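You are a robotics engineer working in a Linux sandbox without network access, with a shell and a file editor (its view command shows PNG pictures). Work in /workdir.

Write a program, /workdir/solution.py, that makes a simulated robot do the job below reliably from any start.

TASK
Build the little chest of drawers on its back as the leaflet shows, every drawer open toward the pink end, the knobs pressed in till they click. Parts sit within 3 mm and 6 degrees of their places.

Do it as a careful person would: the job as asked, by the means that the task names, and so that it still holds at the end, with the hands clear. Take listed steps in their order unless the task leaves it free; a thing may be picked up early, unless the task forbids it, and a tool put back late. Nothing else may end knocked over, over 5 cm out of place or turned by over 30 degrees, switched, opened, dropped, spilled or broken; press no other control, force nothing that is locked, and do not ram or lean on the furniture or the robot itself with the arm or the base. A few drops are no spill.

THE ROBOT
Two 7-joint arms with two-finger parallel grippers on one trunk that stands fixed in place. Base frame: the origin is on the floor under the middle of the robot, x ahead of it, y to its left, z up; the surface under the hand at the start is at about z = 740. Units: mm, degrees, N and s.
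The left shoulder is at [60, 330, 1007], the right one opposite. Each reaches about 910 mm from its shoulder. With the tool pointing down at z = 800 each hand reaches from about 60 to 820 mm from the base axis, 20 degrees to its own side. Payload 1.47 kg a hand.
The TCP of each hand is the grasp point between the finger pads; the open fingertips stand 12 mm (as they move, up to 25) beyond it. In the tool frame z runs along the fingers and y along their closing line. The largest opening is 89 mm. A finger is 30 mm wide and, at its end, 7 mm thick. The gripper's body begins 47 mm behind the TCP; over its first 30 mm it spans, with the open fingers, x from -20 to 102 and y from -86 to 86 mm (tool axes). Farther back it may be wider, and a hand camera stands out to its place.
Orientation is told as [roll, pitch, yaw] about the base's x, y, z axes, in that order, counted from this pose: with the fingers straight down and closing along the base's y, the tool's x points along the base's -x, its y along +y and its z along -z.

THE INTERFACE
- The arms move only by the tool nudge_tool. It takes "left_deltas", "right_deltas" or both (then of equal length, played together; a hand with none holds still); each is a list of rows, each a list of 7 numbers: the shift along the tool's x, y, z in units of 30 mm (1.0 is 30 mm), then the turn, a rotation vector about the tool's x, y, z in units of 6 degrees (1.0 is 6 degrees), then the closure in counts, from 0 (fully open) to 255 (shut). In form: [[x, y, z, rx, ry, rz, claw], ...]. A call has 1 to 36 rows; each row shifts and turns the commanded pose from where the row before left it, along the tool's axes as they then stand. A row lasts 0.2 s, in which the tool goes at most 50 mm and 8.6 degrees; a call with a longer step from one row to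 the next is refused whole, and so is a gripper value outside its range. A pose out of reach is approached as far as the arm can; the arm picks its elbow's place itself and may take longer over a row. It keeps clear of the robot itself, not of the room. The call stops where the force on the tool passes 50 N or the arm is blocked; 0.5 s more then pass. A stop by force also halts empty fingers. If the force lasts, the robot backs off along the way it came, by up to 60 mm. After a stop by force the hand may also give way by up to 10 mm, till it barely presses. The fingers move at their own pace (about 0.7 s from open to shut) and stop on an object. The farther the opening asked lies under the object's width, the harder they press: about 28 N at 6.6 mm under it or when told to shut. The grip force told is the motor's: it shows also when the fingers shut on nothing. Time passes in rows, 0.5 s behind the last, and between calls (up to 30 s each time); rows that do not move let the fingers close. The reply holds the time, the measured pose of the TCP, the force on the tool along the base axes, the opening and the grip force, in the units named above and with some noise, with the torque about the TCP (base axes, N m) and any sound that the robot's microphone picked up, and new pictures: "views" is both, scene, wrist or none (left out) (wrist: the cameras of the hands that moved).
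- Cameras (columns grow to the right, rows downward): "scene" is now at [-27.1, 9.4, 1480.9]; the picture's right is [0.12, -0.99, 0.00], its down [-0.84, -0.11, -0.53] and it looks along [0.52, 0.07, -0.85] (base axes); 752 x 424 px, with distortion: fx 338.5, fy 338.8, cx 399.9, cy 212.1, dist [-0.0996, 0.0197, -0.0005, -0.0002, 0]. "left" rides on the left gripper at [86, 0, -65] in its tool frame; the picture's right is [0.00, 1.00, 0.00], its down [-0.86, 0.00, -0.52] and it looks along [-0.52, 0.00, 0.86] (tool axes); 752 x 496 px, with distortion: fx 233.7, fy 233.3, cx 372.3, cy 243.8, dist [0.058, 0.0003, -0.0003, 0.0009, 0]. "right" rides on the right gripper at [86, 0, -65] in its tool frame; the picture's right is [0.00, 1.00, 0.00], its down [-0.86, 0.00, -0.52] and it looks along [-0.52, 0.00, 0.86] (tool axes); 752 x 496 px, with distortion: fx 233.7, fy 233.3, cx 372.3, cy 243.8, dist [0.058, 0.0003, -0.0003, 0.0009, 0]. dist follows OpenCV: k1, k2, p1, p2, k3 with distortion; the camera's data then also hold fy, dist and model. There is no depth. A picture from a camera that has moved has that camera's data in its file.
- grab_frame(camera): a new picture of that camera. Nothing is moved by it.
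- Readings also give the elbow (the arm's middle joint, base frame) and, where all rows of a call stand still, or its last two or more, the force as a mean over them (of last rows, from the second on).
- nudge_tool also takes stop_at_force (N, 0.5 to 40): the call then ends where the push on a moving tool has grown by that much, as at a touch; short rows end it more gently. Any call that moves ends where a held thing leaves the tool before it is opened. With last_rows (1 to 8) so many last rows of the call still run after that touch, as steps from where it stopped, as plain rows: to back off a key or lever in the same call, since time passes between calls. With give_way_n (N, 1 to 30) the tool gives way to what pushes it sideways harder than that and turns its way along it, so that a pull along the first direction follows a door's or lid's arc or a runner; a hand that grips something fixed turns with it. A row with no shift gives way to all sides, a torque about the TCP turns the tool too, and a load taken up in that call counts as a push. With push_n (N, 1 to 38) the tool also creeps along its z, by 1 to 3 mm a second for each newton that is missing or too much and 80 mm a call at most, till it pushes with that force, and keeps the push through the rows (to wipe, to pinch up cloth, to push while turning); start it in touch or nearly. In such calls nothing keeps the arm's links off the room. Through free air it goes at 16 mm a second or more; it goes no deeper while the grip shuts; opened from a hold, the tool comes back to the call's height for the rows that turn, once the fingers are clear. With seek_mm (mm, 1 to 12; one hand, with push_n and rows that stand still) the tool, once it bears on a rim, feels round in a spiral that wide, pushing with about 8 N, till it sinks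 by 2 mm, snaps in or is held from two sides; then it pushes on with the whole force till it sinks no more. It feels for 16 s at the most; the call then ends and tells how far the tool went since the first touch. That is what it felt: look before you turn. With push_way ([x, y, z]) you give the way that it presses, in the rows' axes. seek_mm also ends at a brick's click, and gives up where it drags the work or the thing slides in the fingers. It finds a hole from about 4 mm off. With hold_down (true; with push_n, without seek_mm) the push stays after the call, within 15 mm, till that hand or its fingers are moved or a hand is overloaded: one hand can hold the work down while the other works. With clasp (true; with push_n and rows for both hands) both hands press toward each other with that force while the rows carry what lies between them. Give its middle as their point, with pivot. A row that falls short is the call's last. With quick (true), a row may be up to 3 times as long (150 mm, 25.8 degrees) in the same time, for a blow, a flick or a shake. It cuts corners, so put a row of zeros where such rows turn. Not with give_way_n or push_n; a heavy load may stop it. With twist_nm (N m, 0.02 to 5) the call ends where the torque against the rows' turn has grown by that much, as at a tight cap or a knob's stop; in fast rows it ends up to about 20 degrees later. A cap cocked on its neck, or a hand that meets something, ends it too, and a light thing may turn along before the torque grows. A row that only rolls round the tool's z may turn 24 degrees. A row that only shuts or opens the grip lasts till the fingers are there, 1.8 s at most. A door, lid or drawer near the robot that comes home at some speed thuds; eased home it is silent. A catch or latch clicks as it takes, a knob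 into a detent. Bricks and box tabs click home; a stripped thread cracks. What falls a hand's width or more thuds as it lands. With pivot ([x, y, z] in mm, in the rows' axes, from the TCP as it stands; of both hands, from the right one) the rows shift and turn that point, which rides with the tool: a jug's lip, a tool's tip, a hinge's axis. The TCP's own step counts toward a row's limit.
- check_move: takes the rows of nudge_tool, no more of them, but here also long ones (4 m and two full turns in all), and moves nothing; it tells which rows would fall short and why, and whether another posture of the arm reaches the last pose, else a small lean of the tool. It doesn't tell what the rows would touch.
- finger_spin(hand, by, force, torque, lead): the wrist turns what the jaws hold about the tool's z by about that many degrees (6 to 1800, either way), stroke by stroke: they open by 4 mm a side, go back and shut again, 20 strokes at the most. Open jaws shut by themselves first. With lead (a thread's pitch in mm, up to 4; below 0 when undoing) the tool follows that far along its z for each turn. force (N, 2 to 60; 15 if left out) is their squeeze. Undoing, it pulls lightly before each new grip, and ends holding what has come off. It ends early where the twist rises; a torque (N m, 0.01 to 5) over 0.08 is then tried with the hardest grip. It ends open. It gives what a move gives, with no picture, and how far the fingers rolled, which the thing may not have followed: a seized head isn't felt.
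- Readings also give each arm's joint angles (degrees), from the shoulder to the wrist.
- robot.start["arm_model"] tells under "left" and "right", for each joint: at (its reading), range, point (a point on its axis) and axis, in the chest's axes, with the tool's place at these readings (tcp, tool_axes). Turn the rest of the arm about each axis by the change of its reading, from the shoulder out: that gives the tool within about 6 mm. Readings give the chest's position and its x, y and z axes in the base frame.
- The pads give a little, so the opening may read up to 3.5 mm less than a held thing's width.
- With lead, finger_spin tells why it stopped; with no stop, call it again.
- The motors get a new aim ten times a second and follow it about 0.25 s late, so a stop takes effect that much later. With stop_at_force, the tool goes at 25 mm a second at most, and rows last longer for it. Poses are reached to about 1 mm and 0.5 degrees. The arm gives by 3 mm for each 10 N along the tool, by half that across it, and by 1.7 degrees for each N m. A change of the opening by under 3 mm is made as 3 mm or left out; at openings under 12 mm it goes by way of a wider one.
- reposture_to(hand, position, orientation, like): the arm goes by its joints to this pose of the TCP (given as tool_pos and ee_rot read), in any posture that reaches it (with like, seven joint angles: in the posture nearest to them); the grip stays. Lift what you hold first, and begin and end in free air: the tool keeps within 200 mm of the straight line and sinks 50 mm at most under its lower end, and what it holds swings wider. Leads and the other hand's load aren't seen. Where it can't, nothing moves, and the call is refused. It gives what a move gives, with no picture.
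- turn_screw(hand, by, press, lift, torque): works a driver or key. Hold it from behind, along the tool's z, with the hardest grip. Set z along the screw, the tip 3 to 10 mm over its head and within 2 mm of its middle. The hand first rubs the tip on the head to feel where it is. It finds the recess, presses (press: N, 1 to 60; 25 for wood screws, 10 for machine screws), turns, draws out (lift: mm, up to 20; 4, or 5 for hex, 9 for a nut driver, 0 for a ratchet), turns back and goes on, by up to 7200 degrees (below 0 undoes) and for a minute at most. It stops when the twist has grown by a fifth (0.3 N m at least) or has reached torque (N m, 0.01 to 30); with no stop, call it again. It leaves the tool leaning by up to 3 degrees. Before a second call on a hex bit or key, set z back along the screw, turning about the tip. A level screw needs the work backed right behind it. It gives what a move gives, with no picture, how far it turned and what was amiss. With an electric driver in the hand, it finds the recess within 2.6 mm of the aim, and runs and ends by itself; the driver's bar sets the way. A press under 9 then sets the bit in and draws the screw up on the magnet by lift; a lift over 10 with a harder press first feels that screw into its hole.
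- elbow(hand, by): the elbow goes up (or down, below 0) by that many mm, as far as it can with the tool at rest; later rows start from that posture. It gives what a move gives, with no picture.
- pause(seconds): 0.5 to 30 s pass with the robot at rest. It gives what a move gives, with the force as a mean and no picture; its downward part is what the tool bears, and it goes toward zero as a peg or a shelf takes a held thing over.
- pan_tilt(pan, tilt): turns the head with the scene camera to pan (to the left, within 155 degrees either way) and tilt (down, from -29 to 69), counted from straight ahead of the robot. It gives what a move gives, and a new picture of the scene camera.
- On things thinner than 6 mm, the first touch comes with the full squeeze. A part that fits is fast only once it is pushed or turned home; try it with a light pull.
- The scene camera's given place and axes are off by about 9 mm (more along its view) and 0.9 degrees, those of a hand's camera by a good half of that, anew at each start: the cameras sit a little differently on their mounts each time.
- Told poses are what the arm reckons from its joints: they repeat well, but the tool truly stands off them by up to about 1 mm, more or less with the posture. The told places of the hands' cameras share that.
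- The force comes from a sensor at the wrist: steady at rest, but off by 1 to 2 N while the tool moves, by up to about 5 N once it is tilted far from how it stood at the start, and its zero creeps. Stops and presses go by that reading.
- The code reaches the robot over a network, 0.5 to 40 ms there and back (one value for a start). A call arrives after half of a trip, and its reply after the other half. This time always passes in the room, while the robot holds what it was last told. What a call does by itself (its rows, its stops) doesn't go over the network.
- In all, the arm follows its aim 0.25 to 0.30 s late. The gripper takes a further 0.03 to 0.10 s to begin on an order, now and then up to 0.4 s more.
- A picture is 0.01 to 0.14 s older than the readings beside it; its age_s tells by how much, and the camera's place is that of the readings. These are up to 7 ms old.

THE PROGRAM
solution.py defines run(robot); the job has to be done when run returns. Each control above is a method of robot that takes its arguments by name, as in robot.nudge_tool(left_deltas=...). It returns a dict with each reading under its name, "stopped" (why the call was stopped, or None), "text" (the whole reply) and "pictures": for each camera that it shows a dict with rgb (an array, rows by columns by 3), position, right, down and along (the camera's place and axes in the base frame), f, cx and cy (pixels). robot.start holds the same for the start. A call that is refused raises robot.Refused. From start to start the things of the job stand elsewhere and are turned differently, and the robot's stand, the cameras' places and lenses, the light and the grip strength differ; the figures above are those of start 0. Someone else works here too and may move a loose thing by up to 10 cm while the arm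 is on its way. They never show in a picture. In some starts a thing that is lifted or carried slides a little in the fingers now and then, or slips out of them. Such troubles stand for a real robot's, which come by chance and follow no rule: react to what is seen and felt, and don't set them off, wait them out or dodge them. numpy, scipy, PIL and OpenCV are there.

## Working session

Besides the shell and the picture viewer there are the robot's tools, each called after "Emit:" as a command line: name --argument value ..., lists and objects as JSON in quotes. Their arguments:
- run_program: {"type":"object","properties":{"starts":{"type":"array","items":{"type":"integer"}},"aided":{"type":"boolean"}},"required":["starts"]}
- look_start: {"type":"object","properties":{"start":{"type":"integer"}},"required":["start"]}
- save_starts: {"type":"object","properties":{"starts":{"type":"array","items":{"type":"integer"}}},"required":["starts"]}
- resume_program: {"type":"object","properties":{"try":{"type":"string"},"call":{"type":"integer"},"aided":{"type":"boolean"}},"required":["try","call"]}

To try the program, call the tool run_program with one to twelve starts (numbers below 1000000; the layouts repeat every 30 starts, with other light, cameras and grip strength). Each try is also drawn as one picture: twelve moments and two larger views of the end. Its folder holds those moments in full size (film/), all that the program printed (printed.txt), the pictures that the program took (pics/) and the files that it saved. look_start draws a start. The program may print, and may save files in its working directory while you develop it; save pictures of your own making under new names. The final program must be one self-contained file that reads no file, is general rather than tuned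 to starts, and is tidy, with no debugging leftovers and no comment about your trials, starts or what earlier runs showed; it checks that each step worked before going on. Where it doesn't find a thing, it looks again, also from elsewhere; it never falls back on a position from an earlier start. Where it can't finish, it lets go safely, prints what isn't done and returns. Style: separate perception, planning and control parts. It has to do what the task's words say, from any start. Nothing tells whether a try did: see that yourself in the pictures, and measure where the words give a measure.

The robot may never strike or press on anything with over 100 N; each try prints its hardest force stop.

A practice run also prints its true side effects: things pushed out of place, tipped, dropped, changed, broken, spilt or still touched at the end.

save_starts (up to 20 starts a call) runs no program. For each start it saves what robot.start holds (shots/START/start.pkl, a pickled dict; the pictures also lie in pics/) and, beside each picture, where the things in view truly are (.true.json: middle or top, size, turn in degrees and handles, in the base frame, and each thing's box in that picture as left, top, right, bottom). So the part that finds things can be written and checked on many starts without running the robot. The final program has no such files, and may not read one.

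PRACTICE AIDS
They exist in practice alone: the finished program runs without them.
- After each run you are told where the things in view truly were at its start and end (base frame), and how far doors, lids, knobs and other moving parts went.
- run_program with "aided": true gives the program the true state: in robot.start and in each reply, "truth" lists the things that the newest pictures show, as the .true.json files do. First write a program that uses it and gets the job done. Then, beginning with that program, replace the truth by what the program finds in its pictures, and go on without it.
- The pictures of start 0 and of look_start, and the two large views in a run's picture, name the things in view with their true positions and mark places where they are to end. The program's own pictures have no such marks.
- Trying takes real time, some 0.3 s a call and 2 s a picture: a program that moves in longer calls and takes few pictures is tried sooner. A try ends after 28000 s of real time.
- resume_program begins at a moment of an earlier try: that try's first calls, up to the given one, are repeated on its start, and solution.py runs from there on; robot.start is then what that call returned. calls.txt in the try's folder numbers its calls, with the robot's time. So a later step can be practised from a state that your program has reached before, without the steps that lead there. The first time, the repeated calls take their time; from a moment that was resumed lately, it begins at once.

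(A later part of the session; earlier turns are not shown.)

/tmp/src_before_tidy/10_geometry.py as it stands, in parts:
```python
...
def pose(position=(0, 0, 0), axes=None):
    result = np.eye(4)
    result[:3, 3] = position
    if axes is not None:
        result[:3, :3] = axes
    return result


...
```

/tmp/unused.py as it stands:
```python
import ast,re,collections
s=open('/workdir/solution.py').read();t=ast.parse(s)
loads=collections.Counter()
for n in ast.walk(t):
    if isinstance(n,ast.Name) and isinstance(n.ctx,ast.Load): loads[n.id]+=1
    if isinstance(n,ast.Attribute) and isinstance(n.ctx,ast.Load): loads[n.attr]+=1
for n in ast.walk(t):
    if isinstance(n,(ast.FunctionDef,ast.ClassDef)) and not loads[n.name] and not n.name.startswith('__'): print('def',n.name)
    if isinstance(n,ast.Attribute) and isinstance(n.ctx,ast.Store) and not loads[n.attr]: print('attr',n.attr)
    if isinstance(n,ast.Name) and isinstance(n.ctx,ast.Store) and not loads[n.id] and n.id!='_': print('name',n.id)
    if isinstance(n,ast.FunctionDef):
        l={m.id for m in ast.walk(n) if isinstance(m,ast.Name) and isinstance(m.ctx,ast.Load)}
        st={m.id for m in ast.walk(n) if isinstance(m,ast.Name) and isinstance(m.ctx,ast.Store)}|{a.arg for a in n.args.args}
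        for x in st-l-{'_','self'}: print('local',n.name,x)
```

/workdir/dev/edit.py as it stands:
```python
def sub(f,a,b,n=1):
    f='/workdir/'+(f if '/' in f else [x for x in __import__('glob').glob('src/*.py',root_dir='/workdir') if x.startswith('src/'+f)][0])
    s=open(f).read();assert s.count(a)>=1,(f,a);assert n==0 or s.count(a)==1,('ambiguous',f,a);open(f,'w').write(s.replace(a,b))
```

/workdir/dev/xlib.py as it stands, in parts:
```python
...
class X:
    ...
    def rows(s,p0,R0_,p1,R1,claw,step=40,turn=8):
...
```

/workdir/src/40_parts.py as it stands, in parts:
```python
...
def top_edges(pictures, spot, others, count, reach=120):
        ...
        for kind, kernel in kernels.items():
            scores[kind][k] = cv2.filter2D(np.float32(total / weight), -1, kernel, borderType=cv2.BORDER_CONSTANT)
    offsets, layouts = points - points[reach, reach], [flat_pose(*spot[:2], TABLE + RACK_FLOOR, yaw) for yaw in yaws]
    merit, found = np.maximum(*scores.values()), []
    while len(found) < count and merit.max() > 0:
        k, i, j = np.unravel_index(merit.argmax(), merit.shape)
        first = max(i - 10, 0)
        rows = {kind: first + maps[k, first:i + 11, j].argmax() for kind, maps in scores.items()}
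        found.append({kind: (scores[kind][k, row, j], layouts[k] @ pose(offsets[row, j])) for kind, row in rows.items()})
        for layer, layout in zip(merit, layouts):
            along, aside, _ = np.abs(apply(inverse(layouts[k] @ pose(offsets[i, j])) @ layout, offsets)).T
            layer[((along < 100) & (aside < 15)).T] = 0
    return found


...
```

```bash
cd /workdir && python3 - <<'E'
exec(open('/workdir/dev/edit.py').read())
sub('40',"""        found.append({kind: (scores[kind][k, row, j], layouts[k] @ pose(offsets[row, j])) for kind, row in rows.items()})
""","""        found.append({kind: (scores[kind][k, row, j], layouts[k] @ pose(offsets[row, j]))
                      for kind, row in rows.items()})
""")
E
./build.sh; python3 /tmp/unused.py; cat src/00_head.py src/10_geometry.py src/20_models.py src/25_world.py
```

```text
2926 solution.py
def run
"""Builds the six-drawer chest on its back, as its leaflet shows.

Lengths are in mm and angles in degrees. Poses are 4 x 4 matrices in the robot's base frame.
The file has five parts: geometry, the models of the parts and the robot, perception, planning,
and control, which ends with the job itself.
"""
import contextlib
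import functools
import itertools
import math
import re

import cv2
import numpy as np
from scipy import ndimage, stats
from scipy.spatial.transform import Rotation


# ======================================================================================
# Geometry
# ======================================================================================

UP = np.array([0.0, 0.0, 1.0])
QUARTER_TURNS = Rotation.create_group("O").as_matrix().round()     # the 24 ways to turn a cube into itself


def unit(v):
    v = np.asarray(v, float)
    return v / np.maximum(np.linalg.norm(v, axis=-1, keepdims=True), 1e-12)


def wrap(angle, period=360.0):
    return (angle + period / 2) % period - period / 2


def rotation(vector):
    """The matrix of a rotation vector given in degrees."""
    return cv2.Rodrigues(np.radians(np.asarray(vector, float)))[0]


def rotation_vector(matrix):
    return Rotation.from_matrix(matrix[:3, :3]).as_rotvec(degrees=True)


def pose(position=(0, 0, 0), axes=None):
    result = np.eye(4)
    result[:3, 3] = position
    if axes is not None:
        result[:3, :3] = axes
    return result


def shift(x=0.0, y=0.0, z=0.0):
    return pose((x, y, z))


def turn(x=0.0, y=0.0, z=0.0):
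    return pose(axes=rotation((x, y, z)))


def flat_pose(x, y, z, yaw):
    return pose((x, y, z), rotation((0, 0, yaw)))


def twist(values):
    """The pose of three shifts and a rotation vector."""
    return pose(values[:3], rotation(values[3:]))


def twists(rows):
    frames = np.tile(np.eye(4), (len(rows), 1, 1))
    frames[:, :3, 3], frames[:, :3, :3] = rows[:, :3], Rotation.from_rotvec(rows[:, 3:], degrees=True).as_matrix()
    return frames


def inverse(frame):
    return pose(-frame[:3, :3].T @ frame[:3, 3], frame[:3, :3].T)


def rigid(frame):
    """The pose with its axes at right angles again, as rounding errors grow in chains of products."""
    left, _, right = np.linalg.svd(frame[:3, :3])
    return pose(frame[:3, 3], left @ right)


def apply(frame, points):
    return np.asarray(points, float) @ frame[:3, :3].T + frame[:3, 3]


def apply_each(frames, points):
    """The points under each of many poses, indexed [pose, point]."""
    return points @ frames[:, :3, :3].transpose(0, 2, 1) + frames[:, None, :3, 3]


def raised(frame, height):
    return shift(z=height) @ frame


def yaw_of(frame):
    return math.degrees(math.atan2(frame[1, 0], frame[0, 0]))


def roll_pitch_yaw(axes):
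    """The turns about the base's x, y and z that make up a rotation, also where the pitch is a quarter turn."""
    yaw, pitch = yaw_of(axes), math.degrees(math.atan2(-axes[2, 0], math.hypot(*axes[:2, 0])))
    return rotation_vector(rotation((0, -pitch, 0)) @ rotation((0, 0, -yaw)) @ axes)[0], pitch, yaw


def gap(a, b):
    """Distance and angle between two poses."""
    return np.linalg.norm(a[:3, 3] - b[:3, 3]), np.linalg.norm(rotation_vector(a[:3, :3].T @ b[:3, :3]))


class Boxes:
    """A set of boxes, each with a pose and half sizes."""

    def __init__(self, frames=(), halves=()):
        self.frames = np.array(frames, float).reshape(-1, 4, 4)
        self.halves = np.array(halves, float).reshape(-1, 3)

    @staticmethod
    def spanning(*spans):
        """Upright boxes, each given as (x0, x1, y0, y1, z0, z1)."""
        limits = np.array(spans, float).reshape(-1, 3, 2)
        return Boxes([pose(c) for c in limits.mean(2)], np.abs(limits[:, :, 1] - limits[:, :, 0]) / 2)

    def __add__(self, other):
        return Boxes(np.concatenate([self.frames, other.frames]), np.concatenate([self.halves, other.halves]))

    def moved(self, frame):
        return Boxes(frame @ self.frames, self.halves)

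    def grown(self, margin):
        return Boxes(self.frames, np.maximum(self.halves + margin, 0.01))

    def corners(self):
        signs = np.array(list(itertools.product((-1, 1), repeat=3)))
        return np.array([apply(frame, signs * half) for frame, half in zip(self.frames, self.halves)])

    def _local(self, points):
        return (points[None] - self.frames[:, None, :3, 3]) @ self.frames[:, :3, :3]

    def distance(self, points):
        """The distance of each point from the nearest box; below zero inside one."""
        if not len(self.frames):
            return np.full(len(points), np.inf)
        excess = np.abs(self._local(points)) - self.halves[:, None]
        return (np.linalg.norm(np.maximum(excess, 0), axis=2) + np.minimum(excess.max(2), 0)).min(0)

    def reach(self, eye, points):
        """After what share of the way from the eye to each point the line meets a box; infinite if it meets none."""
        if not len(self.frames):
            return np.full(len(points), np.inf)
        start = self._local(eye[None])
        way = self._local(points) - start
        way[np.abs(way) < 1e-9] = 1e-9
        a, b = (-self.halves[:, None] - start) / way, (self.halves[:, None] - start) / way
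        enter, leave = np.minimum(a, b).max(2), np.maximum(a, b).min(2)
        return np.where((enter < leave) & (enter > 0), enter, np.inf).min(0)

    def surface(self, spacing):
        """Points on the faces of the boxes."""
        points = []
        for frame, half in zip(self.frames, self.halves):
            ticks = [np.linspace(-h, h, int(math.ceil(2 * h / spacing)) + 1) for h in half]
            grid = np.stack(np.meshgrid(*ticks, indexing="ij"), -1).reshape(-1, 3)
            points.append(apply(frame, grid[(np.abs(grid) > half - 1e-6).any(1)]))
        return np.concatenate(points)

# ======================================================================================
# Models: the parts of the kit, the gripper and the arm
# ======================================================================================

TABLE = 740.0            # height of the work surface
DEPTH = 60.0             # height of the sleeve, the dividers and the drawers
FLOOR = 3.0              # thickness of the back's floor
RACK_FLOOR = 6.0         # the dividers stand this far over the table in their rack
RACK_PITCH = 36.5        # and this far apart
COLUMN, ROW = 29.5, 43.0  # the cells' middles lie at +-COLUMN, and at 0 and +-ROW
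SLOTS = {"long divider": ((-ROW / 2, ROW / 2), (DEPTH / 2, DEPTH)), "cross divider": ((0,), (0, DEPTH / 2))}
ROWS = {"pink": -ROW, "white": 0.0, "teal": ROW}    # drawers open toward -y, the pink end

# A knob as (height, radius) pairs, from the head's top to the peg's tip; the head's middle is at 0.
KNOB_PROFILE = np.array([(4.5, 6.0), (3.5, 7.0), (-4.5, 7.0), (-6.3, 3.2), (-9.5, 3.2), (-9.5, 5.3), (-11.5, 5.3),
                         (-11.5, 2.1), (-16.7, 2.1), (-17.5, 1.4)])
KNOB_RADIUS, KNOB_TOP, KNOB_COLLAR, KNOB_TIP = 7.0, 4.5, 11.5, 17.5

KIT = [("back", None, 1), ("sleeve", None, 1), ("drawer", "pink", 2), ("drawer", "teal", 2), ("drawer", "white", 2),
       ("long divider", None, 1), ("cross divider", None, 2), ("knob", None, 6), ("rack", None, 1), ("strip", None, 1)]
# The kinds of part in the leaflet's order, and how high over its seat each is when it first meets the chest
ENTRY = {"sleeve": 13.0, "long divider": DEPTH, "cross divider": DEPTH, "drawer": DEPTH, "knob": KNOB_TIP - KNOB_COLLAR}


def loop(a, b, z):
    corners = [(a, b, z), (-a, b, z), (-a, -b, z), (a, -b, z)]
    return list(zip(corners, corners[1:] + corners[:1]))


def posts(a, b, z0, z1):
    return [((i * a, j * b, z0), (i * a, j * b, z1)) for i in (1, -1) for j in (1, -1)]


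def wire_box(a, b, z0, z1):
    return loop(a, b, z0) + loop(a, b, z1) + posts(a, b, z0, z1)


def walls(a, b, inner_a, inner_b, z0, z1):
    return Boxes.spanning((inner_a, a, -b, b, z0, z1), (-a, -inner_a, -b, b, z0, z1),
                          (-a, a, inner_b, b, z0, z1), (-a, a, -b, -inner_b, z0, z1))


class Shape:
    """A part's solid as boxes, its straight edges as points with directions, and convex pieces for its silhouette.

    `skin` holds points on its surface, and `core` points within its pieces."""

    def __init__(self, boxes, lines, spacing=3.0, coarseness=12.0, pieces=None):
        self.boxes = boxes
        self.skin = boxes.surface(coarseness)
        self.hull = Boxes.spanning(np.c_[self.skin.min(0), self.skin.max(0)].ravel())
        self.middle, self.half = self.hull.frames[0, :3, 3], self.hull.halves[0]
        self.pieces = self.hull.corners() if pieces is None else pieces
        shares = 0.5 + 0.45 * np.cos(np.outer(np.arange(1, 41), (0.8192, 0.671, 0.5497)) % 1 * math.pi)
        self.core = np.array([low + share * (high - low) for share, low, high in zip(
            shares, itertools.cycle(self.pieces.min(1)), itertools.cycle(self.pieces.max(1)))])
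        self.points, self.tangents = np.zeros((0, 3)), np.zeros((0, 3))
        for start, end in np.array(lines, float).reshape(-1, 2, 3):
            length, way = np.linalg.norm(end - start), unit(end - start)
            count = max(1, int((length - 3) / spacing))
            steps = 1.5 + (np.arange(count) + 0.5) / count * (length - 3)
            self.points = np.vstack([self.points, start + steps[:, None] * way])
            self.tangents = np.vstack([self.tangents, np.tile(way, (count, 1))])


def back_shape():
    boxes = walls(65.9, 71.5, 63.1, 68.7, 0, 16) + Boxes.spanning((-65.9, 65.9, -71.5, 71.5, 0, FLOOR))
    return Shape(boxes, wire_box(65.9, 71.5, 0, 16) + loop(63.1, 68.7, 16) + loop(63.1, 68.7, FLOOR))


def sleeve_shape():
    """A blue wall, lined with panels; the gaps between the panels are the grooves."""
    boxes, lines = walls(62.45, 68, 59.45, 65, 0, DEPTH), wire_box(62.45, 68, 0, DEPTH)
    for side in (1, -1):
        panels = [(side * 59.45, side * 57.6, a, b) for a, b in ((-65, -23.6), (-19.4, 19.4), (23.6, 65))]
        panels += [(a, b, side * 65, side * 63.15) for a, b in ((-57.6, -2.1), (2.1, 57.6))]
        for x0, x1, y0, y1 in panels:
            boxes += Boxes.spanning((x0, x1, y0, y1, 0, DEPTH))
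            lengthwise = abs(y1 - y0) > abs(x1 - x0)
            outer, inner = (((x0, y0), (x0, y1)), ((x1, y0), (x1, y1))) if lengthwise else \
                (((x0, y0), (x1, y0)), ((x0, y1), (x1, y1)))
            lines += [[(*p, z) for p in ends] for ends, z in ((outer, DEPTH), (inner, DEPTH), (inner, 0))]
            lines += [((*p, 0), (*p, DEPTH)) for p in inner if min(abs(p[0]), abs(p[1])) < 30]
    return Shape(boxes, lines, pieces=walls(62.45, 68, 57.6, 63.15, 0, DEPTH).corners())


def divider_shape(length, slots, slot_span):
    """A board along x with slots at the given places, each over the given heights."""
    half, (z0, z1) = length / 2, slot_span
    cuts = [-half] + [s + d for s in slots for d in (-2.1, 2.1)] + [half]
    open_z, shut_z = (DEPTH, 0) if z1 == DEPTH else (0, DEPTH)
    boxes = Boxes.spanning((-half, half, -1.5, 1.5, shut_z, z0 + z1 - open_z))
    lines = posts(half, 1.5, 0, DEPTH) + [((-half, y, shut_z), (half, y, shut_z)) for y in (-1.5, 1.5)]
    lines += [((x, -1.5, z), (x, 1.5, z)) for x in (-half, half) for z in (0, DEPTH)] * 4
    for a, b in zip(cuts[::2], cuts[1::2]):
        boxes += Boxes.spanning((a, b, -1.5, 1.5, z0, z1))
        lines += [((a, y, open_z), (b, y, open_z)) for y in (-1.5, 1.5)]
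    lines += [((x, y, z0 + 3), (x, y, z1 - 3)) for x in cuts[1:-1] for y in (-1.5, 1.5)]
    return Shape(boxes, lines)


def drawer_shape():
    """A box that stands on its rear end, with its knob hole on top and its open side toward -y."""
    a, b, wall, front, bevel = 27.0, 19.0, 2.4, 4.0, 0.2
    boxes = Boxes.spanning((-a, a, -b, b, DEPTH - front, DEPTH), (-a, a, -b, b, 0, wall),
                           (-a, a, b - wall, b, 0, DEPTH),
                           (-a, wall - a, -b, b, 0, DEPTH), (a - wall, a, -b, b, 0, DEPTH))
    mouth = [(a - wall, -b, wall), (a - wall, -b, DEPTH - front), (wall - a, -b, DEPTH - front), (wall - a, -b, wall)]
    lines = wire_box(a - bevel, b - bevel, bevel, DEPTH - bevel) + list(zip(mouth, mouth[1:] + mouth[:1]))
    return Shape(boxes.grown(-bevel), lines, 2.0)


def knob_shape():
    angles = np.radians(np.arange(0, 360, 18))
    rings = [np.c_[r * np.cos(angles), r * np.sin(angles), np.full(len(angles), z)] for z, r in KNOB_PROFILE]
    boxes = Boxes.spanning((-7, 7, -7, 7, -4.5, 4.5), (-5, 5, -5, 5, -11.5, -4.5), (-2, 2, -2, 2, -17.5, -11.5))
    return Shape(boxes, [], coarseness=7.0, pieces=np.array([np.vstack(pair) for pair in zip(rings, rings[1:])]))


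SHAPES = {
    "back": back_shape(),
    "sleeve": sleeve_shape(),
    "long divider": divider_shape(129, *SLOTS["long divider"]),
    "cross divider": divider_shape(118, *SLOTS["cross divider"]),
    "drawer": drawer_shape(),
    "knob": knob_shape(),
    "rack": Shape(Boxes.spanning((-45, 45, -56.5, 56.5, 0, 20)), []),
    "strip": Shape(Boxes.spanning((-110, 110, -18, 18, 0, 12)), wire_box(110, 18, 0, 12)),
}

DIVIDERS = ("long divider", "cross divider")

WIDEST = 89.0


def fingertip(opening):
    """How far the fingertips stand beyond the TCP."""
    return float(np.interp(opening, (0, 14, 19, 33, 47, 68, 89), (24.2, 25, 25, 24.5, 23, 18.9, 12)))


def finger_boxes(opening):
    """The pads, their brackets and their links, in the tool's axes."""
    tip, inner = fingertip(opening), opening / 2
    spans = [(-15, 15, inner, inner + 7, tip - 45, tip), (-8.5, 8.5, inner + 7, inner + 13, tip - 45, tip - 7),
             (-15, 15, inner, inner + 18, tip - 62, tip - 42), (-9, 9, inner + 8, 56 + 0.34 * opening, -95, tip - 62)]
    return Boxes.spanning(*[(x0, x1, s * y0, s * y1, z0, z1) for x0, x1, y0, y1, z0, z1 in spans for s in (1, -1)])


PALM = Boxes.spanning((-23, 23, -50, 50, -80, -47), (-38, 38, -52, 52, -180, -80), (-57, -30, -17, 17, -135, -73))
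CAMERA_BODY = Boxes.spanning((70, 104, -18, 18, -106, -60), (35, 75, -6, 6, -125, -85))


@functools.lru_cache(maxsize=None)
def hand_shape(opening):
    """The whole hand at an opening in whole mm."""
    return Shape(finger_boxes(opening) + PALM + CAMERA_BODY, [], coarseness=16.0)


# Balls that cover the left arm: (joint that carries it, x, y and z from the shoulder with all joints at zero, radius)
ARM_BALLS = np.array([(2, 0, 0, 130, 64), (3, 10, 0, 220, 58), (3, 52, -12, 293, 56), (4, 52, 66, 293, 53),
                      (4, -22, 66, 335, 52), (4, -25, 15, 375, 54), (5, -25, 0, 440, 48), (5, -25, 15, 510, 50),
                      (5, -25, 55, 570, 45), (5, -25, 55, 635, 46), (6, -25, -5, 635, 46), (6, -101, 0, 635, 54),
                      (6, -101, 0, 690, 44)], float)

# The robot's own stand: the arms' columns and the head's mast
STAND = Boxes.spanning((-10, 130, 260, 400, TABLE, 1080), (-10, 130, -400, -260, TABLE, 1080),
                       (-130, 30, -80, 80, TABLE, 1550))


class Arm:
    """Kinematics of a seven-joint arm with a spherical shoulder and an offset wrist."""

    def __init__(self, model, chest):
        self.limits = np.array(model["range"], float)
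        self.limits[5, 0] = -4      # the wrist stays bent one way: the robot carries no load through to the other
        link, points, axes = np.eye(4), [], []
        for at, point, axis in zip(model["at"], np.array(model["point"]), unit(model["axis"])):
            points.append(apply(link, point))
            axes.append(link[:3, :3] @ axis)
            link = link @ pose(point) @ turn(*(-at * axis)) @ pose(-point)
        self.shoulder = apply(chest, points[0])
        self.balls = ARM_BALLS[:, 1:4] * (1, np.sign(self.shoulder[1]), 1)
        self.signs = np.sign([axis[2 - k % 2] for k, axis in enumerate(axes)])
        self.points = (np.array(points) - points[0]) * (1, 0, 1)
        self.tool = pose((apply(link, model["tcp"]) - points[0]) * (1, 0, 1), np.diag([-1.0, -1.0, 1.0]))

    @staticmethod
    def _turns(axis, angles):
        return Rotation.from_euler(axis, np.reshape(angles, (-1, 1)), degrees=True).as_matrix()

    def links(self, joints):
        """For rows of joint angles: how each of the seven links is moved, indexed [link, row]."""
        angles = np.atleast_2d(joints) * self.signs
        link, result = np.tile(pose(self.shoulder), (len(angles), 1, 1)), []
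        for k, point in enumerate(self.points):
            step = np.tile(np.eye(4), (len(angles), 1, 1))
            step[:, :3, :3] = self._turns("zy"[k % 2], angles[:, k])
            step[:, :3, 3] = point - step[:, :3, :3] @ point
            link = link @ step
            result.append(link)
        return np.array(result)

    def body(self, joints):
        """For rows of joint angles: the tool's poses and the middles of the arm's balls."""
        links = self.links(joints)
        carriers = links[ARM_BALLS[:, 0].astype(int) - 1]
        balls = np.einsum("bnij,bj->nbi", carriers[:, :, :3, :3], self.balls)
        return links[6] @ self.tool, balls + carriers[:, :, :3, 3].transpose(1, 0, 2)

    def postures(self, tool, margin=8.0):
        """All joint angles that reach the pose, taken along the last joint's range."""
        last = np.arange(-170.0, 170.1, 1.0)
        hand = tool[:3, :3] @ self.tool[:3, :3].T @ self._turns("z", -last)
        elbow, forearm = self.points[3], self.points[5] - self.points[3]
        wrist = tool[:3, 3] - self.shoulder - hand @ (self.tool[:3, 3] - self.points[5])
        cosine = ((wrist ** 2).sum(1) - elbow @ elbow - forearm @ forearm) / (
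            2 * np.linalg.norm(elbow) * np.linalg.norm(forearm))
        bend = np.degrees(np.arccos(np.clip(cosine, -1, 1)) + math.atan2(elbow[0], elbow[2])
                          - math.atan2(forearm[0], forearm[2]))
        bent = self._turns("y", bend)
        line, shaft = unit(elbow + bent @ forearm), bent[:, :, 2]
        lean = (line * shaft).sum(1, keepdims=True)
        aside = unit(shaft - lean * line)
        aim, hinge = unit(wrist), hand[:, :, 1]
        share = (aim * hinge).sum(1, keepdims=True)
        across = unit(hinge - share * aim)
        swing = -lean * share / np.sqrt(np.maximum((1 - lean ** 2) * (1 - share ** 2), 1e-12))
        usable = (np.abs(cosine) < 0.96) & (np.abs(swing[:, 0]) < 1)
        found = []
        for side, flip in itertools.product((1, -1), (1, -1)):
            out = swing * across + side * np.sqrt(np.maximum(1 - swing ** 2, 0)) * np.cross(aim, across)
            upper = np.stack([aim, out, np.cross(aim, out)], 2) @ np.stack([line, aside, np.cross(line, aside)], 1)
            rest = (upper @ bent).transpose(0, 2, 1) @ hand
            angles = np.degrees([np.arctan2(flip * upper[:, 1, 2], flip * upper[:, 0, 2]),
                                 flip * np.arccos(np.clip(upper[:, 2, 2], -1, 1)),
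                                 np.arctan2(flip * upper[:, 2, 1], -flip * upper[:, 2, 0]), np.radians(bend),
                                 np.arctan2(-rest[:, 0, 1], rest[:, 1, 1]),
                                 np.arctan2(-rest[:, 2, 0], rest[:, 2, 2]), np.radians(last)]).T
            found.append(angles[usable] * self.signs)
        found = np.concatenate(found)
        return found[((found > self.limits[:, 0] + margin) & (found < self.limits[:, 1] - margin)).all(1)]


class Thing:
    """A part of the kit. `place` is its pose in the back's axes once it is built in; `lost` if its pose is stale.

    `troubles` counts the steps with it that failed, and `missed` lists the grips that failed as it lies or is held."""

    def __init__(self, kind, frame, colour=None, lost=False):
        self.kind, self.pose, self.colour, self.place = kind, frame, colour, None
        self.shape, self.lost, self.troubles, self.missed = SHAPES[kind], lost, 0, []

    def __str__(self):
        return f"{self.colour} {self.kind}" if self.kind == "drawer" else self.kind

    @property
    def middle(self):
        return apply(self.pose, self.shape.middle)

    @property
    def skin(self):
        return apply(self.pose, self.shape.skin)


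class World:
    """What is known of the room: the parts, the wall and leaflets, and the low clutter on the table."""

    def __init__(self):
        self.things = [Thing(kind, np.eye(4), colour, lost=True) for kind, colour, count in KIT for _ in range(count)]
        self.find("back")[0].place = np.eye(4)
        self.rack = self.find("rack")[0]
        self.extent, self.fixtures, self.clutter = None, Boxes(), None

    def on_table(self, points, margin=0.0):
        x0, x1, y0, y1 = np.array(self.extent) + margin * np.array([1, -1, 1, -1])
        return (points[..., 0] > x0) & (points[..., 0] < x1) & (points[..., 1] > y0) & (points[..., 1] < y1)

    def find(self, kind):
        return [t for t in self.things if t.kind == kind]

    def loose(self, *kinds):
        return [t for t in self.things if t.kind in kinds and t.place is None]

    @property
    def chest(self):
        """The back and all that is built into it."""
        return [t for t in self.things if t.place is not None]

    @property
    def base(self):
        """The part from which the chest's places are reckoned: the sleeve once it is in, until then the back."""
        return next(t for t in self.find("sleeve") + self.find("back") if t.place is not None)

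    def seat(self, place):
        """The pose of a place of the chest."""
        return self.base.pose @ inverse(self.base.place) @ place

    def places_for(self, thing):
        """The free places of the chest that a part may take, in the back's axes."""
        if thing.kind == "drawer":
            places = [shift(x, ROWS[thing.colour], FLOOR) for x in (-COLUMN, COLUMN)]
        elif thing.kind == "knob":
            places = [shift(x, y, FLOOR + DEPTH + KNOB_COLLAR) @ turn(z=yaw)
                      for x in (-COLUMN, COLUMN) for y in ROWS.values() for yaw in range(0, 360, 15)]
        elif thing.kind == "cross divider":
            places = [flat_pose(0, y, FLOOR, yaw) for y in (-ROW / 2, ROW / 2) for yaw in (0, 180)]
        else:
            places = [flat_pose(0, 0, FLOOR, yaw) for yaw in ((0, 180) if thing.kind == "sleeve" else (90, -90))]
        taken = [t.place for t in self.chest if t.kind == thing.kind]
        return [place for place in places if all(np.linalg.norm((place - other)[:2, 3]) > 10 for other in taken)]

    def place_reached(self, thing):
        """The free place that a loose part has sunk more than half way into; None if there is none."""
        for place in self.places_for(thing):
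            offset = inverse(self.seat(place)) @ thing.pose
            if np.linalg.norm(offset[:2, 3]) < 3 and offset[2, 3] < 0.55 * ENTRY[thing.kind] and np.linalg.norm(
                    rotation_vector(offset)) < 8:
                return place
        return None

    def solids(self, skip=(), coarse=False, near=None, above=-math.inf):
        """The boxes of the things, or their hulls if `coarse`; only of those near a point and above a height."""
        boxes = Boxes()
        for thing in self.things:
            if thing not in skip and not thing.lost and (near is None or np.linalg.norm(thing.middle - near) < 260):
                hull = thing.shape.hull.moved(thing.pose)
                if thing.middle[2] + np.abs(thing.pose[2, :3]) @ thing.shape.half > above:
                    boxes += hull if coarse else thing.shape.boxes.moved(thing.pose)
        return boxes

    def distance(self, points, solids, clutter=True):
        """How far each point is from the given solids, the fixtures and the clutter."""
        flat = points.reshape(-1, 3)
        result = (solids + self.fixtures).distance(flat)
        if clutter and self.clutter is not None:
            result = np.minimum(result, self.clutter.distance(flat))
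        return result.reshape(points.shape[:-1])
```

```bash
cd /workdir && cat src/70_control.py src/80_job.py
```

```text
# ======================================================================================
# Control: the robot and its hands
# ======================================================================================


class Failed(Exception):
    """A step did not work out; the message says how."""


class Refused(Failed):
    """A move was not made: the robot refused it, or there is no free way."""


class Rig:
    """The robot, with its latest readings and the sounds that it has heard."""

    def __init__(self, robot):
        self.robot, self.readings = robot, dict(robot.start)
        self.head, self.sounds = Camera(), []
        self.hands = [Hand(self, "left"), Hand(self, "right")]

    def call(self, control, **arguments):
        try:
            reply = getattr(self.robot, control)(**arguments)
        except self.robot.Refused as refusal:
            raise Refused(f"{control} was refused: {refusal}") from refusal
        self.readings.update(reply)
        self.sounds += re.findall(r"^heard: (.*)", reply.get("text", ""), re.MULTILINE)
        for hand in self.hands:
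            if hand.load is not None:
                hand.load.pose = hand.tool @ hand.grip
        return reply

    @property
    def clicked(self):
        return any("snap" in sound or "click" in sound for sound in self.sounds)

    def screens(self, but=None):
        """Boxes round the arms and hands, which hide what lies behind them."""
        boxes = Boxes()
        for hand in self.hands:
            if hand is not but:
                balls = hand.arm.body(hand.joints)[1][0]
                boxes += Boxes([pose(b) for b in balls], np.tile(ARM_BALLS[:, 4:], 3))
                boxes += hand_shape(round(hand.opening)).boxes.moved(hand.tool).grown(10)
        return boxes

    def first_pictures(self):
        pictures = self.robot.start["pictures"]
        return [Picture(pictures["scene"], self.head, screens=self.screens())] + [
            hand.picture(pictures[hand.side]) for hand in self.hands]

    def overview(self, pan=None, tilt=None):
        """A picture of the scene camera, after turning the head if that is asked."""
        reply = self.call("grab_frame", camera="scene") if pan is None else self.call("pan_tilt", pan=pan, tilt=tilt)
        return Picture(reply["pictures"]["scene"], self.head, screens=self.screens())


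class Hand:
    """One arm with its gripper and camera. `aim` is the commanded pose, `grip` the load's pose in the tool's axes."""

    def __init__(self, rig, side):
        self.rig, self.side = rig, side
        chest = pose(rig.readings["chest position"], np.array(rig.readings["chest axes"]).T)
        self.arm = Arm(rig.readings["arm_model"][side], chest)
        self.camera = Camera()
        self.aim = self.tool
        self.claw = 0.0
        self.load = self.grip = None

    def _reading(self, name):
        return np.array(self.rig.readings[f"{self.side}_{name}"], float)

    @property
    def tool(self):
        axes = Rotation.from_euler("xyz", self._reading("ee_rot"), degrees=True).as_matrix()
        return pose(self._reading("tool_pos"), axes @ HAND_DOWN)

    @property
    def joints(self):
        return self._reading("joint angles")

    @property
    def opening(self):
        return float(self._reading("opening"))

    @property
    def force(self):
        return self._reading("force")

    @property
    def cargo(self):
        return None if self.load is None else (self.load, self.grip)

    def height_over(self, frame):
        return self.tool[2, 3] - frame[2, 3]

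    def _play(self, rows, **options):
        rows = [[float(v) for v in row] + [float(self.claw)] for row in rows]
        reply = self.rig.call("nudge_tool", **{f"{self.side}_deltas": rows}, **options)
        if reply["stopped"]:
            self.aim = self.tool
        return reply

    def move(self, *targets, step=25.0, rest=0, **options):
        """Goes straight from pose to pose. Gives the reason if it was stopped on the way."""
        rows, frames = [], [self.aim]
        for target in targets:
            start = frames[-1]
            way, swing = target[:3, 3] - start[:3, 3], rotation_vector(inverse(start) @ target)
            count = max(1, math.ceil(np.linalg.norm(way) / step), math.ceil(np.linalg.norm(swing) / 6))
            for k in range(1, count + 1):
                rows.append([*(way @ frames[-1][:3, :3] / count / 30), *(swing / count / 6)])
                frames.append(pose(start[:3, 3] + way * k / count, start[:3, :3] @ rotation(swing * k / count)))
        rows += [[0] * 6] * rest
        for first in range(0, len(rows), 36):
            stopped = self._play(rows[first:first + 36], **options)["stopped"]
            if stopped:
                self.aim = self._aim_after_stop(stopped, frames)
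                return stopped
        self.aim = frames[-1]
        return None

    def go(self, target, **options):
        """A move through free air."""
        stopped = self.move(target, **options)
        if stopped:
            raise Failed(f"the {self.side} hand was stopped: {stopped}")

    def corrected(self, target):
        """The aim that turns the tool as the target is turned, given how it now stands off its aim."""
        return rigid(pose(target[:3, 3], (target @ inverse(self.tool) @ self.aim)[:3, :3]))

    def hold(self, thing, grip):
        self.load, self.grip, thing.pose = thing, rigid(grip), self.tool @ rigid(grip)

    def _aim_after_stop(self, reason, frames):
        tool = self.tool
        if "row's line" not in reason:
            return tool
        options = []
        for start, end in zip(frames, frames[1:]):
            way = end[:3, 3] - start[:3, 3]
            share = np.clip((tool[:3, 3] - start[:3, 3]) @ way / max(way @ way, 1e-9), 0, 1)
            options.append(pose(start[:3, 3] + share * way, end[:3, :3]))
        return min(options, key=lambda frame: gap(frame, tool)[0])

    def press(self, force, rows=3, along=np.zeros(3), **options):
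        """Creeps down until it pushes with that force, and keeps the push while it slides along."""
        count, down = math.ceil(np.linalg.norm(along) / 2), [float(v) for v in -self.aim[2, :3]]
        steps = [[0] * 6] * rows + [[*(along @ self.aim[:3, :3] / count / 30), 0, 0, 0] for _ in range(count)]
        for first in range(0, len(steps), 36):
            if self._play(steps[first:first + 36], push_n=force, push_way=down, **options)["stopped"]:
                break
        self.aim = self.tool if options or count else raised(self.aim, self.height_over(self.aim))

    def set_opening(self, opening):
        self.claw = float(np.clip(255 * (1 - opening / WIDEST), 0, 255))
        self._play([[0] * 6])

    def reposture(self, joints, target=None):
        target = self.arm.body(joints)[0][0] if target is None else target
        angles = roll_pitch_yaw(target[:3, :3] @ HAND_DOWN)
        reply = self.rig.call("reposture_to", hand=self.side, position=[float(v) for v in target[:3, 3]],
                              orientation=[float(v) for v in angles], like=[float(v) for v in joints])
        self.aim = self.tool if reply["stopped"] else target
        return reply["stopped"]

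    def picture(self, data):
        own = (finger_boxes(self.opening) + PALM).grown(1.0).moved(self.tool)
        return Picture(data, self.camera, self.tool, own + self.rig.screens(but=self))

    def look(self):
        """A picture of the hand's camera, taken with the arm at rest."""
        pictures = self._play([[0] * 6], views="wrist")["pictures"]
        if self.side not in pictures:
            pictures = self.rig.call("grab_frame", camera=self.side)["pictures"]
        return self.picture(pictures[self.side])

# ======================================================================================
# Control: getting about and looking
# ======================================================================================


class Scout:
    """Takes the hands from place to place and gathers the pictures that keep the world up to date."""

    def __init__(self, rig, world, motion):
        self.rig, self.world, self.motion, self.tracker = rig, world, motion, Tracker(world)

    def _stride(self, hand, joints, tool=None):
        """One leg of a route. A leg that the robot refuses is gone in two halves."""
        try:
            stopped = hand.reposture(joints, tool)
        except Refused:
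            if np.abs(joints - hand.joints).max() < 20:
                raise
            self._stride(hand, (hand.joints + joints) / 2)
            self._stride(hand, joints, tool)
            return
        if stopped:
            raise Failed(f"the {hand.side} arm was stopped on its way: {stopped}")

    def _drive(self, hand, joints, tool=None):
        """Takes the arm by its joints to a posture. Tells whether it found a free way."""
        for attempt in (0, 1, 3, 5):
            route = self.motion.route(hand, joints, attempt)
            if route is not None:
                with contextlib.suppress(Refused):
                    for stop in route:
                        self._stride(hand, stop, tool if stop is route[-1] else None)
                    return True
        return False

    def park(self, hand):
        joints = self.motion.parking[hand]
        there = np.abs(hand.joints - joints)[3:].max() < 10 and gap(hand.tool, hand.arm.body(joints)[0][0])[0] < 20
        if not there and not self._drive(hand, joints):
            raise Refused(f"the {hand.side} arm has no free way back")

    def travel(self, hand, tool, then=(), alone=True):
        """Brings the tool to a pose, in a posture that leads straight on to the further poses."""
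        joints, _ = self.motion.stance(hand, [tool, *then], hand.opening, hand.cargo)
        if joints is None:
            raise Refused(f"the {hand.side} hand can't get there")
        if alone:
            self.park(self.motion.other(hand))
        if not self._drive(hand, joints, tool):
            raise Refused(f"the {hand.side} arm has no free way")

    def view(self, hand, point, yaw, height, slant=0.3):
        """A list with a picture of that point; it is empty if the hand can't get there."""
        tool = self.motion.lookout(hand, point, yaw, height, slant)
        if tool is not None:
            with contextlib.suppress(Refused):
                self.travel(hand, tool)
                if hand.load is None and hand.opening < WIDEST - 3:
                    hand.set_opening(WIDEST)
                return [hand.look()]
        return []

    def close_views(self, point, yaws, height, slant=0.3):
        """Pictures by the nearer empty hand; the yaws are counted from looking back toward its shoulder."""
        hand = min(self.rig.hands, key=lambda h: (h.load is not None, np.linalg.norm(h.arm.shoulder - point)))
        away = point - hand.arm.shoulder
        ahead = math.degrees(math.atan2(away[1], away[0])) + 180
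        return [picture for yaw in yaws for picture in self.view(hand, point, ahead + yaw, height, slant)]

    def watch(self, hand, board):
        """Brings the hand to where it sees the board in the other hand from the side. Tells whether it got there."""
        hand.set_opening(WIDEST)
        for leaning in (True, False):
            joints = self.motion.side_view(hand, board, leaning)
            if joints is not None and self._drive(hand, joints):
                return True
        return False

    def overview(self):
        for hand in self.rig.hands:
            self.park(hand)
        return self.rig.overview(5, 54)

    def _measure_room(self, pictures, margin):
        self.world.extent, fixtures = measure_room(pictures)
        if self.world.extent is None:
            raise Failed("the table was not seen")
        self.world.fixtures = fixtures.grown(margin)

    def survey(self):
        """Finds the room and the parts, and calibrates the cameras on the drawers."""
        world, tracker, (left, right) = self.world, self.tracker, self.rig.hands
        first = self.rig.first_pictures()
        if measure_room(first)[0] is None:
            first += [self.rig.overview(pan, 54) for pan in (30, -20)]
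        self._measure_room(first, 25)
        for hand in self.rig.hands:
            waiting = tool_down(290, hand.arm.shoulder[1] * 0.97, TABLE + 350, math.copysign(90, hand.arm.shoulder[1]))
            joints = self.motion.stance(hand, [waiting])[0]
            self.motion.parking[hand] = hand.joints if joints is None else joints
        scene = self.overview()
        self._measure_room(first + [scene], 25)
        frame_parts, drawers = world.find("back") + world.find("sleeve"), world.find("drawer")
        coloured = [t for t in drawers if t.colour != "white"]
        for thing in frame_parts + coloured:
            tracker.glimpse(thing, [scene])

        def middle(things):
            table = np.array([np.mean(world.extent[:2]), 0, TABLE])
            return np.mean([t.middle for t in things if not t.lost] or [table], 0)

        back, sleeve, group = middle(frame_parts[:1]), middle(frame_parts[1:]), middle(coloured)
        rack = (rack_spots([scene], world, world.solids().grown(5)) or [sleeve])[0]
        rounds = {left: [((sleeve + rack) / 2, 100, 230), (group + (0, 40, 0), 45, 170), (group + (0, 40, 0), 180, 210),
                         (group + (0, 40, 0), -90, 160), (back, -90, 220)],
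                  right: [(group, -90, 170), (group + (200, 0, 0), -40, 220), (group + (60, 0, 0), 180, 210),
                          (group, 90, 160), ((back + group) / 2 + (150, 0, 0), 130, 220)]}
        pictures = [p for hand, views in rounds.items() for view in views for p in self.view(hand, *view)]
        for thing in coloured + world.find("strip"):
            tracker.glimpse(thing, pictures)
        calibrate_on_holes(pictures + [scene], [t for t in coloured if not t.lost])
        self._measure_room(pictures, 0)
        for thing in coloured + frame_parts + [t for t in drawers if t not in coloured] + world.find("strip"):
            if thing.lost or not tracker.follow(thing, pictures):
                thing.lost = True
                tracker.seek(thing, pictures, [UPRIGHT])
        calibrate_on_holes(pictures + [scene], [t for t in drawers if not t.lost])
        tracker.seek_in_rack(world.loose(*DIVIDERS), pictures)
        for thing in world.find("knob"):
            tracker.seek(thing, pictures, RESTS["knob"][:1])
        world.clutter = Clutter(pictures, world)

    def survey_knobs(self):
        """Looks closely at the knobs and at what lies round them."""
        knobs, pictures = [t for t in self.world.loose("knob") if not t.lost], []
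        for yaw in (60, -60):
            looked = []
            for knob in sorted(knobs, key=lambda t: t.middle[1] * yaw):
                if all(np.linalg.norm(knob.middle - point) > 90 for point in looked):
                    looked.append(np.mean([t.middle for t in knobs if np.linalg.norm(t.middle - knob.middle) < 120], 0))
                    pictures += self.close_views(looked[-1], [yaw], 100)
        for knob in knobs:
            knob.lost = not self.tracker.follow(knob, pictures)
        self.world.clutter.add(pictures, self.world)

    def _stations(self, thing):
        """Where to look for a lost thing: where it was last, where the head sees its like, and all over the table."""
        if thing.pose[2, 3] > 0:
            yield thing.middle
        for _, frame in self.tracker.candidates(thing, [self.overview()], tries=2)[:2]:
            yield apply(frame, thing.shape.middle)
        x0, _, y0, y1 = self.world.extent
        for y, x in itertools.product(np.linspace(y1 - 130, max(y0, -500) + 100, 4), (x0 + 130, x0 + 380)):
            yield np.array([x, y, TABLE])

    def _found_in(self, thing, pictures, near, reach):
        if thing.place is not None:
            return self.tracker.seek(thing, pictures)
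        if thing.kind in DIVIDERS and self.world.rack.lost:
            unseen = [t for t in self.world.loose(*DIVIDERS) if t.lost]
            if self.tracker.seek_in_rack(unseen or [thing], pictures):
                return True
        return self.tracker.seek_anyhow(thing, pictures, near, reach)

    def look_for(self, thing):
        """Finds a lost thing, and makes sure of it from closer by."""
        for point in self._stations(thing):
            pictures = self.close_views(point, (60, -60, 170), 220, 0.6)
            if len(pictures) > 1 and self._found_in(thing, pictures, point, 190):
                closer = self.close_views(thing.middle, (-100, 80), thing.skin[:, 2].max() - TABLE + 110, 0.5)
                if self._found_in(thing, closer + pictures[:2], thing.middle, 30):
                    for other in self.world.loose(*ENTRY) + [self.world.base]:
                        if other is not thing and not other.lost and np.linalg.norm(other.middle - thing.middle) < 170:
                            self.tracker.follow(other, closer + pictures)
                    return
            thing.lost = True
        thing.troubles += 2
        raise Failed(f"the {thing} was not found")
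```

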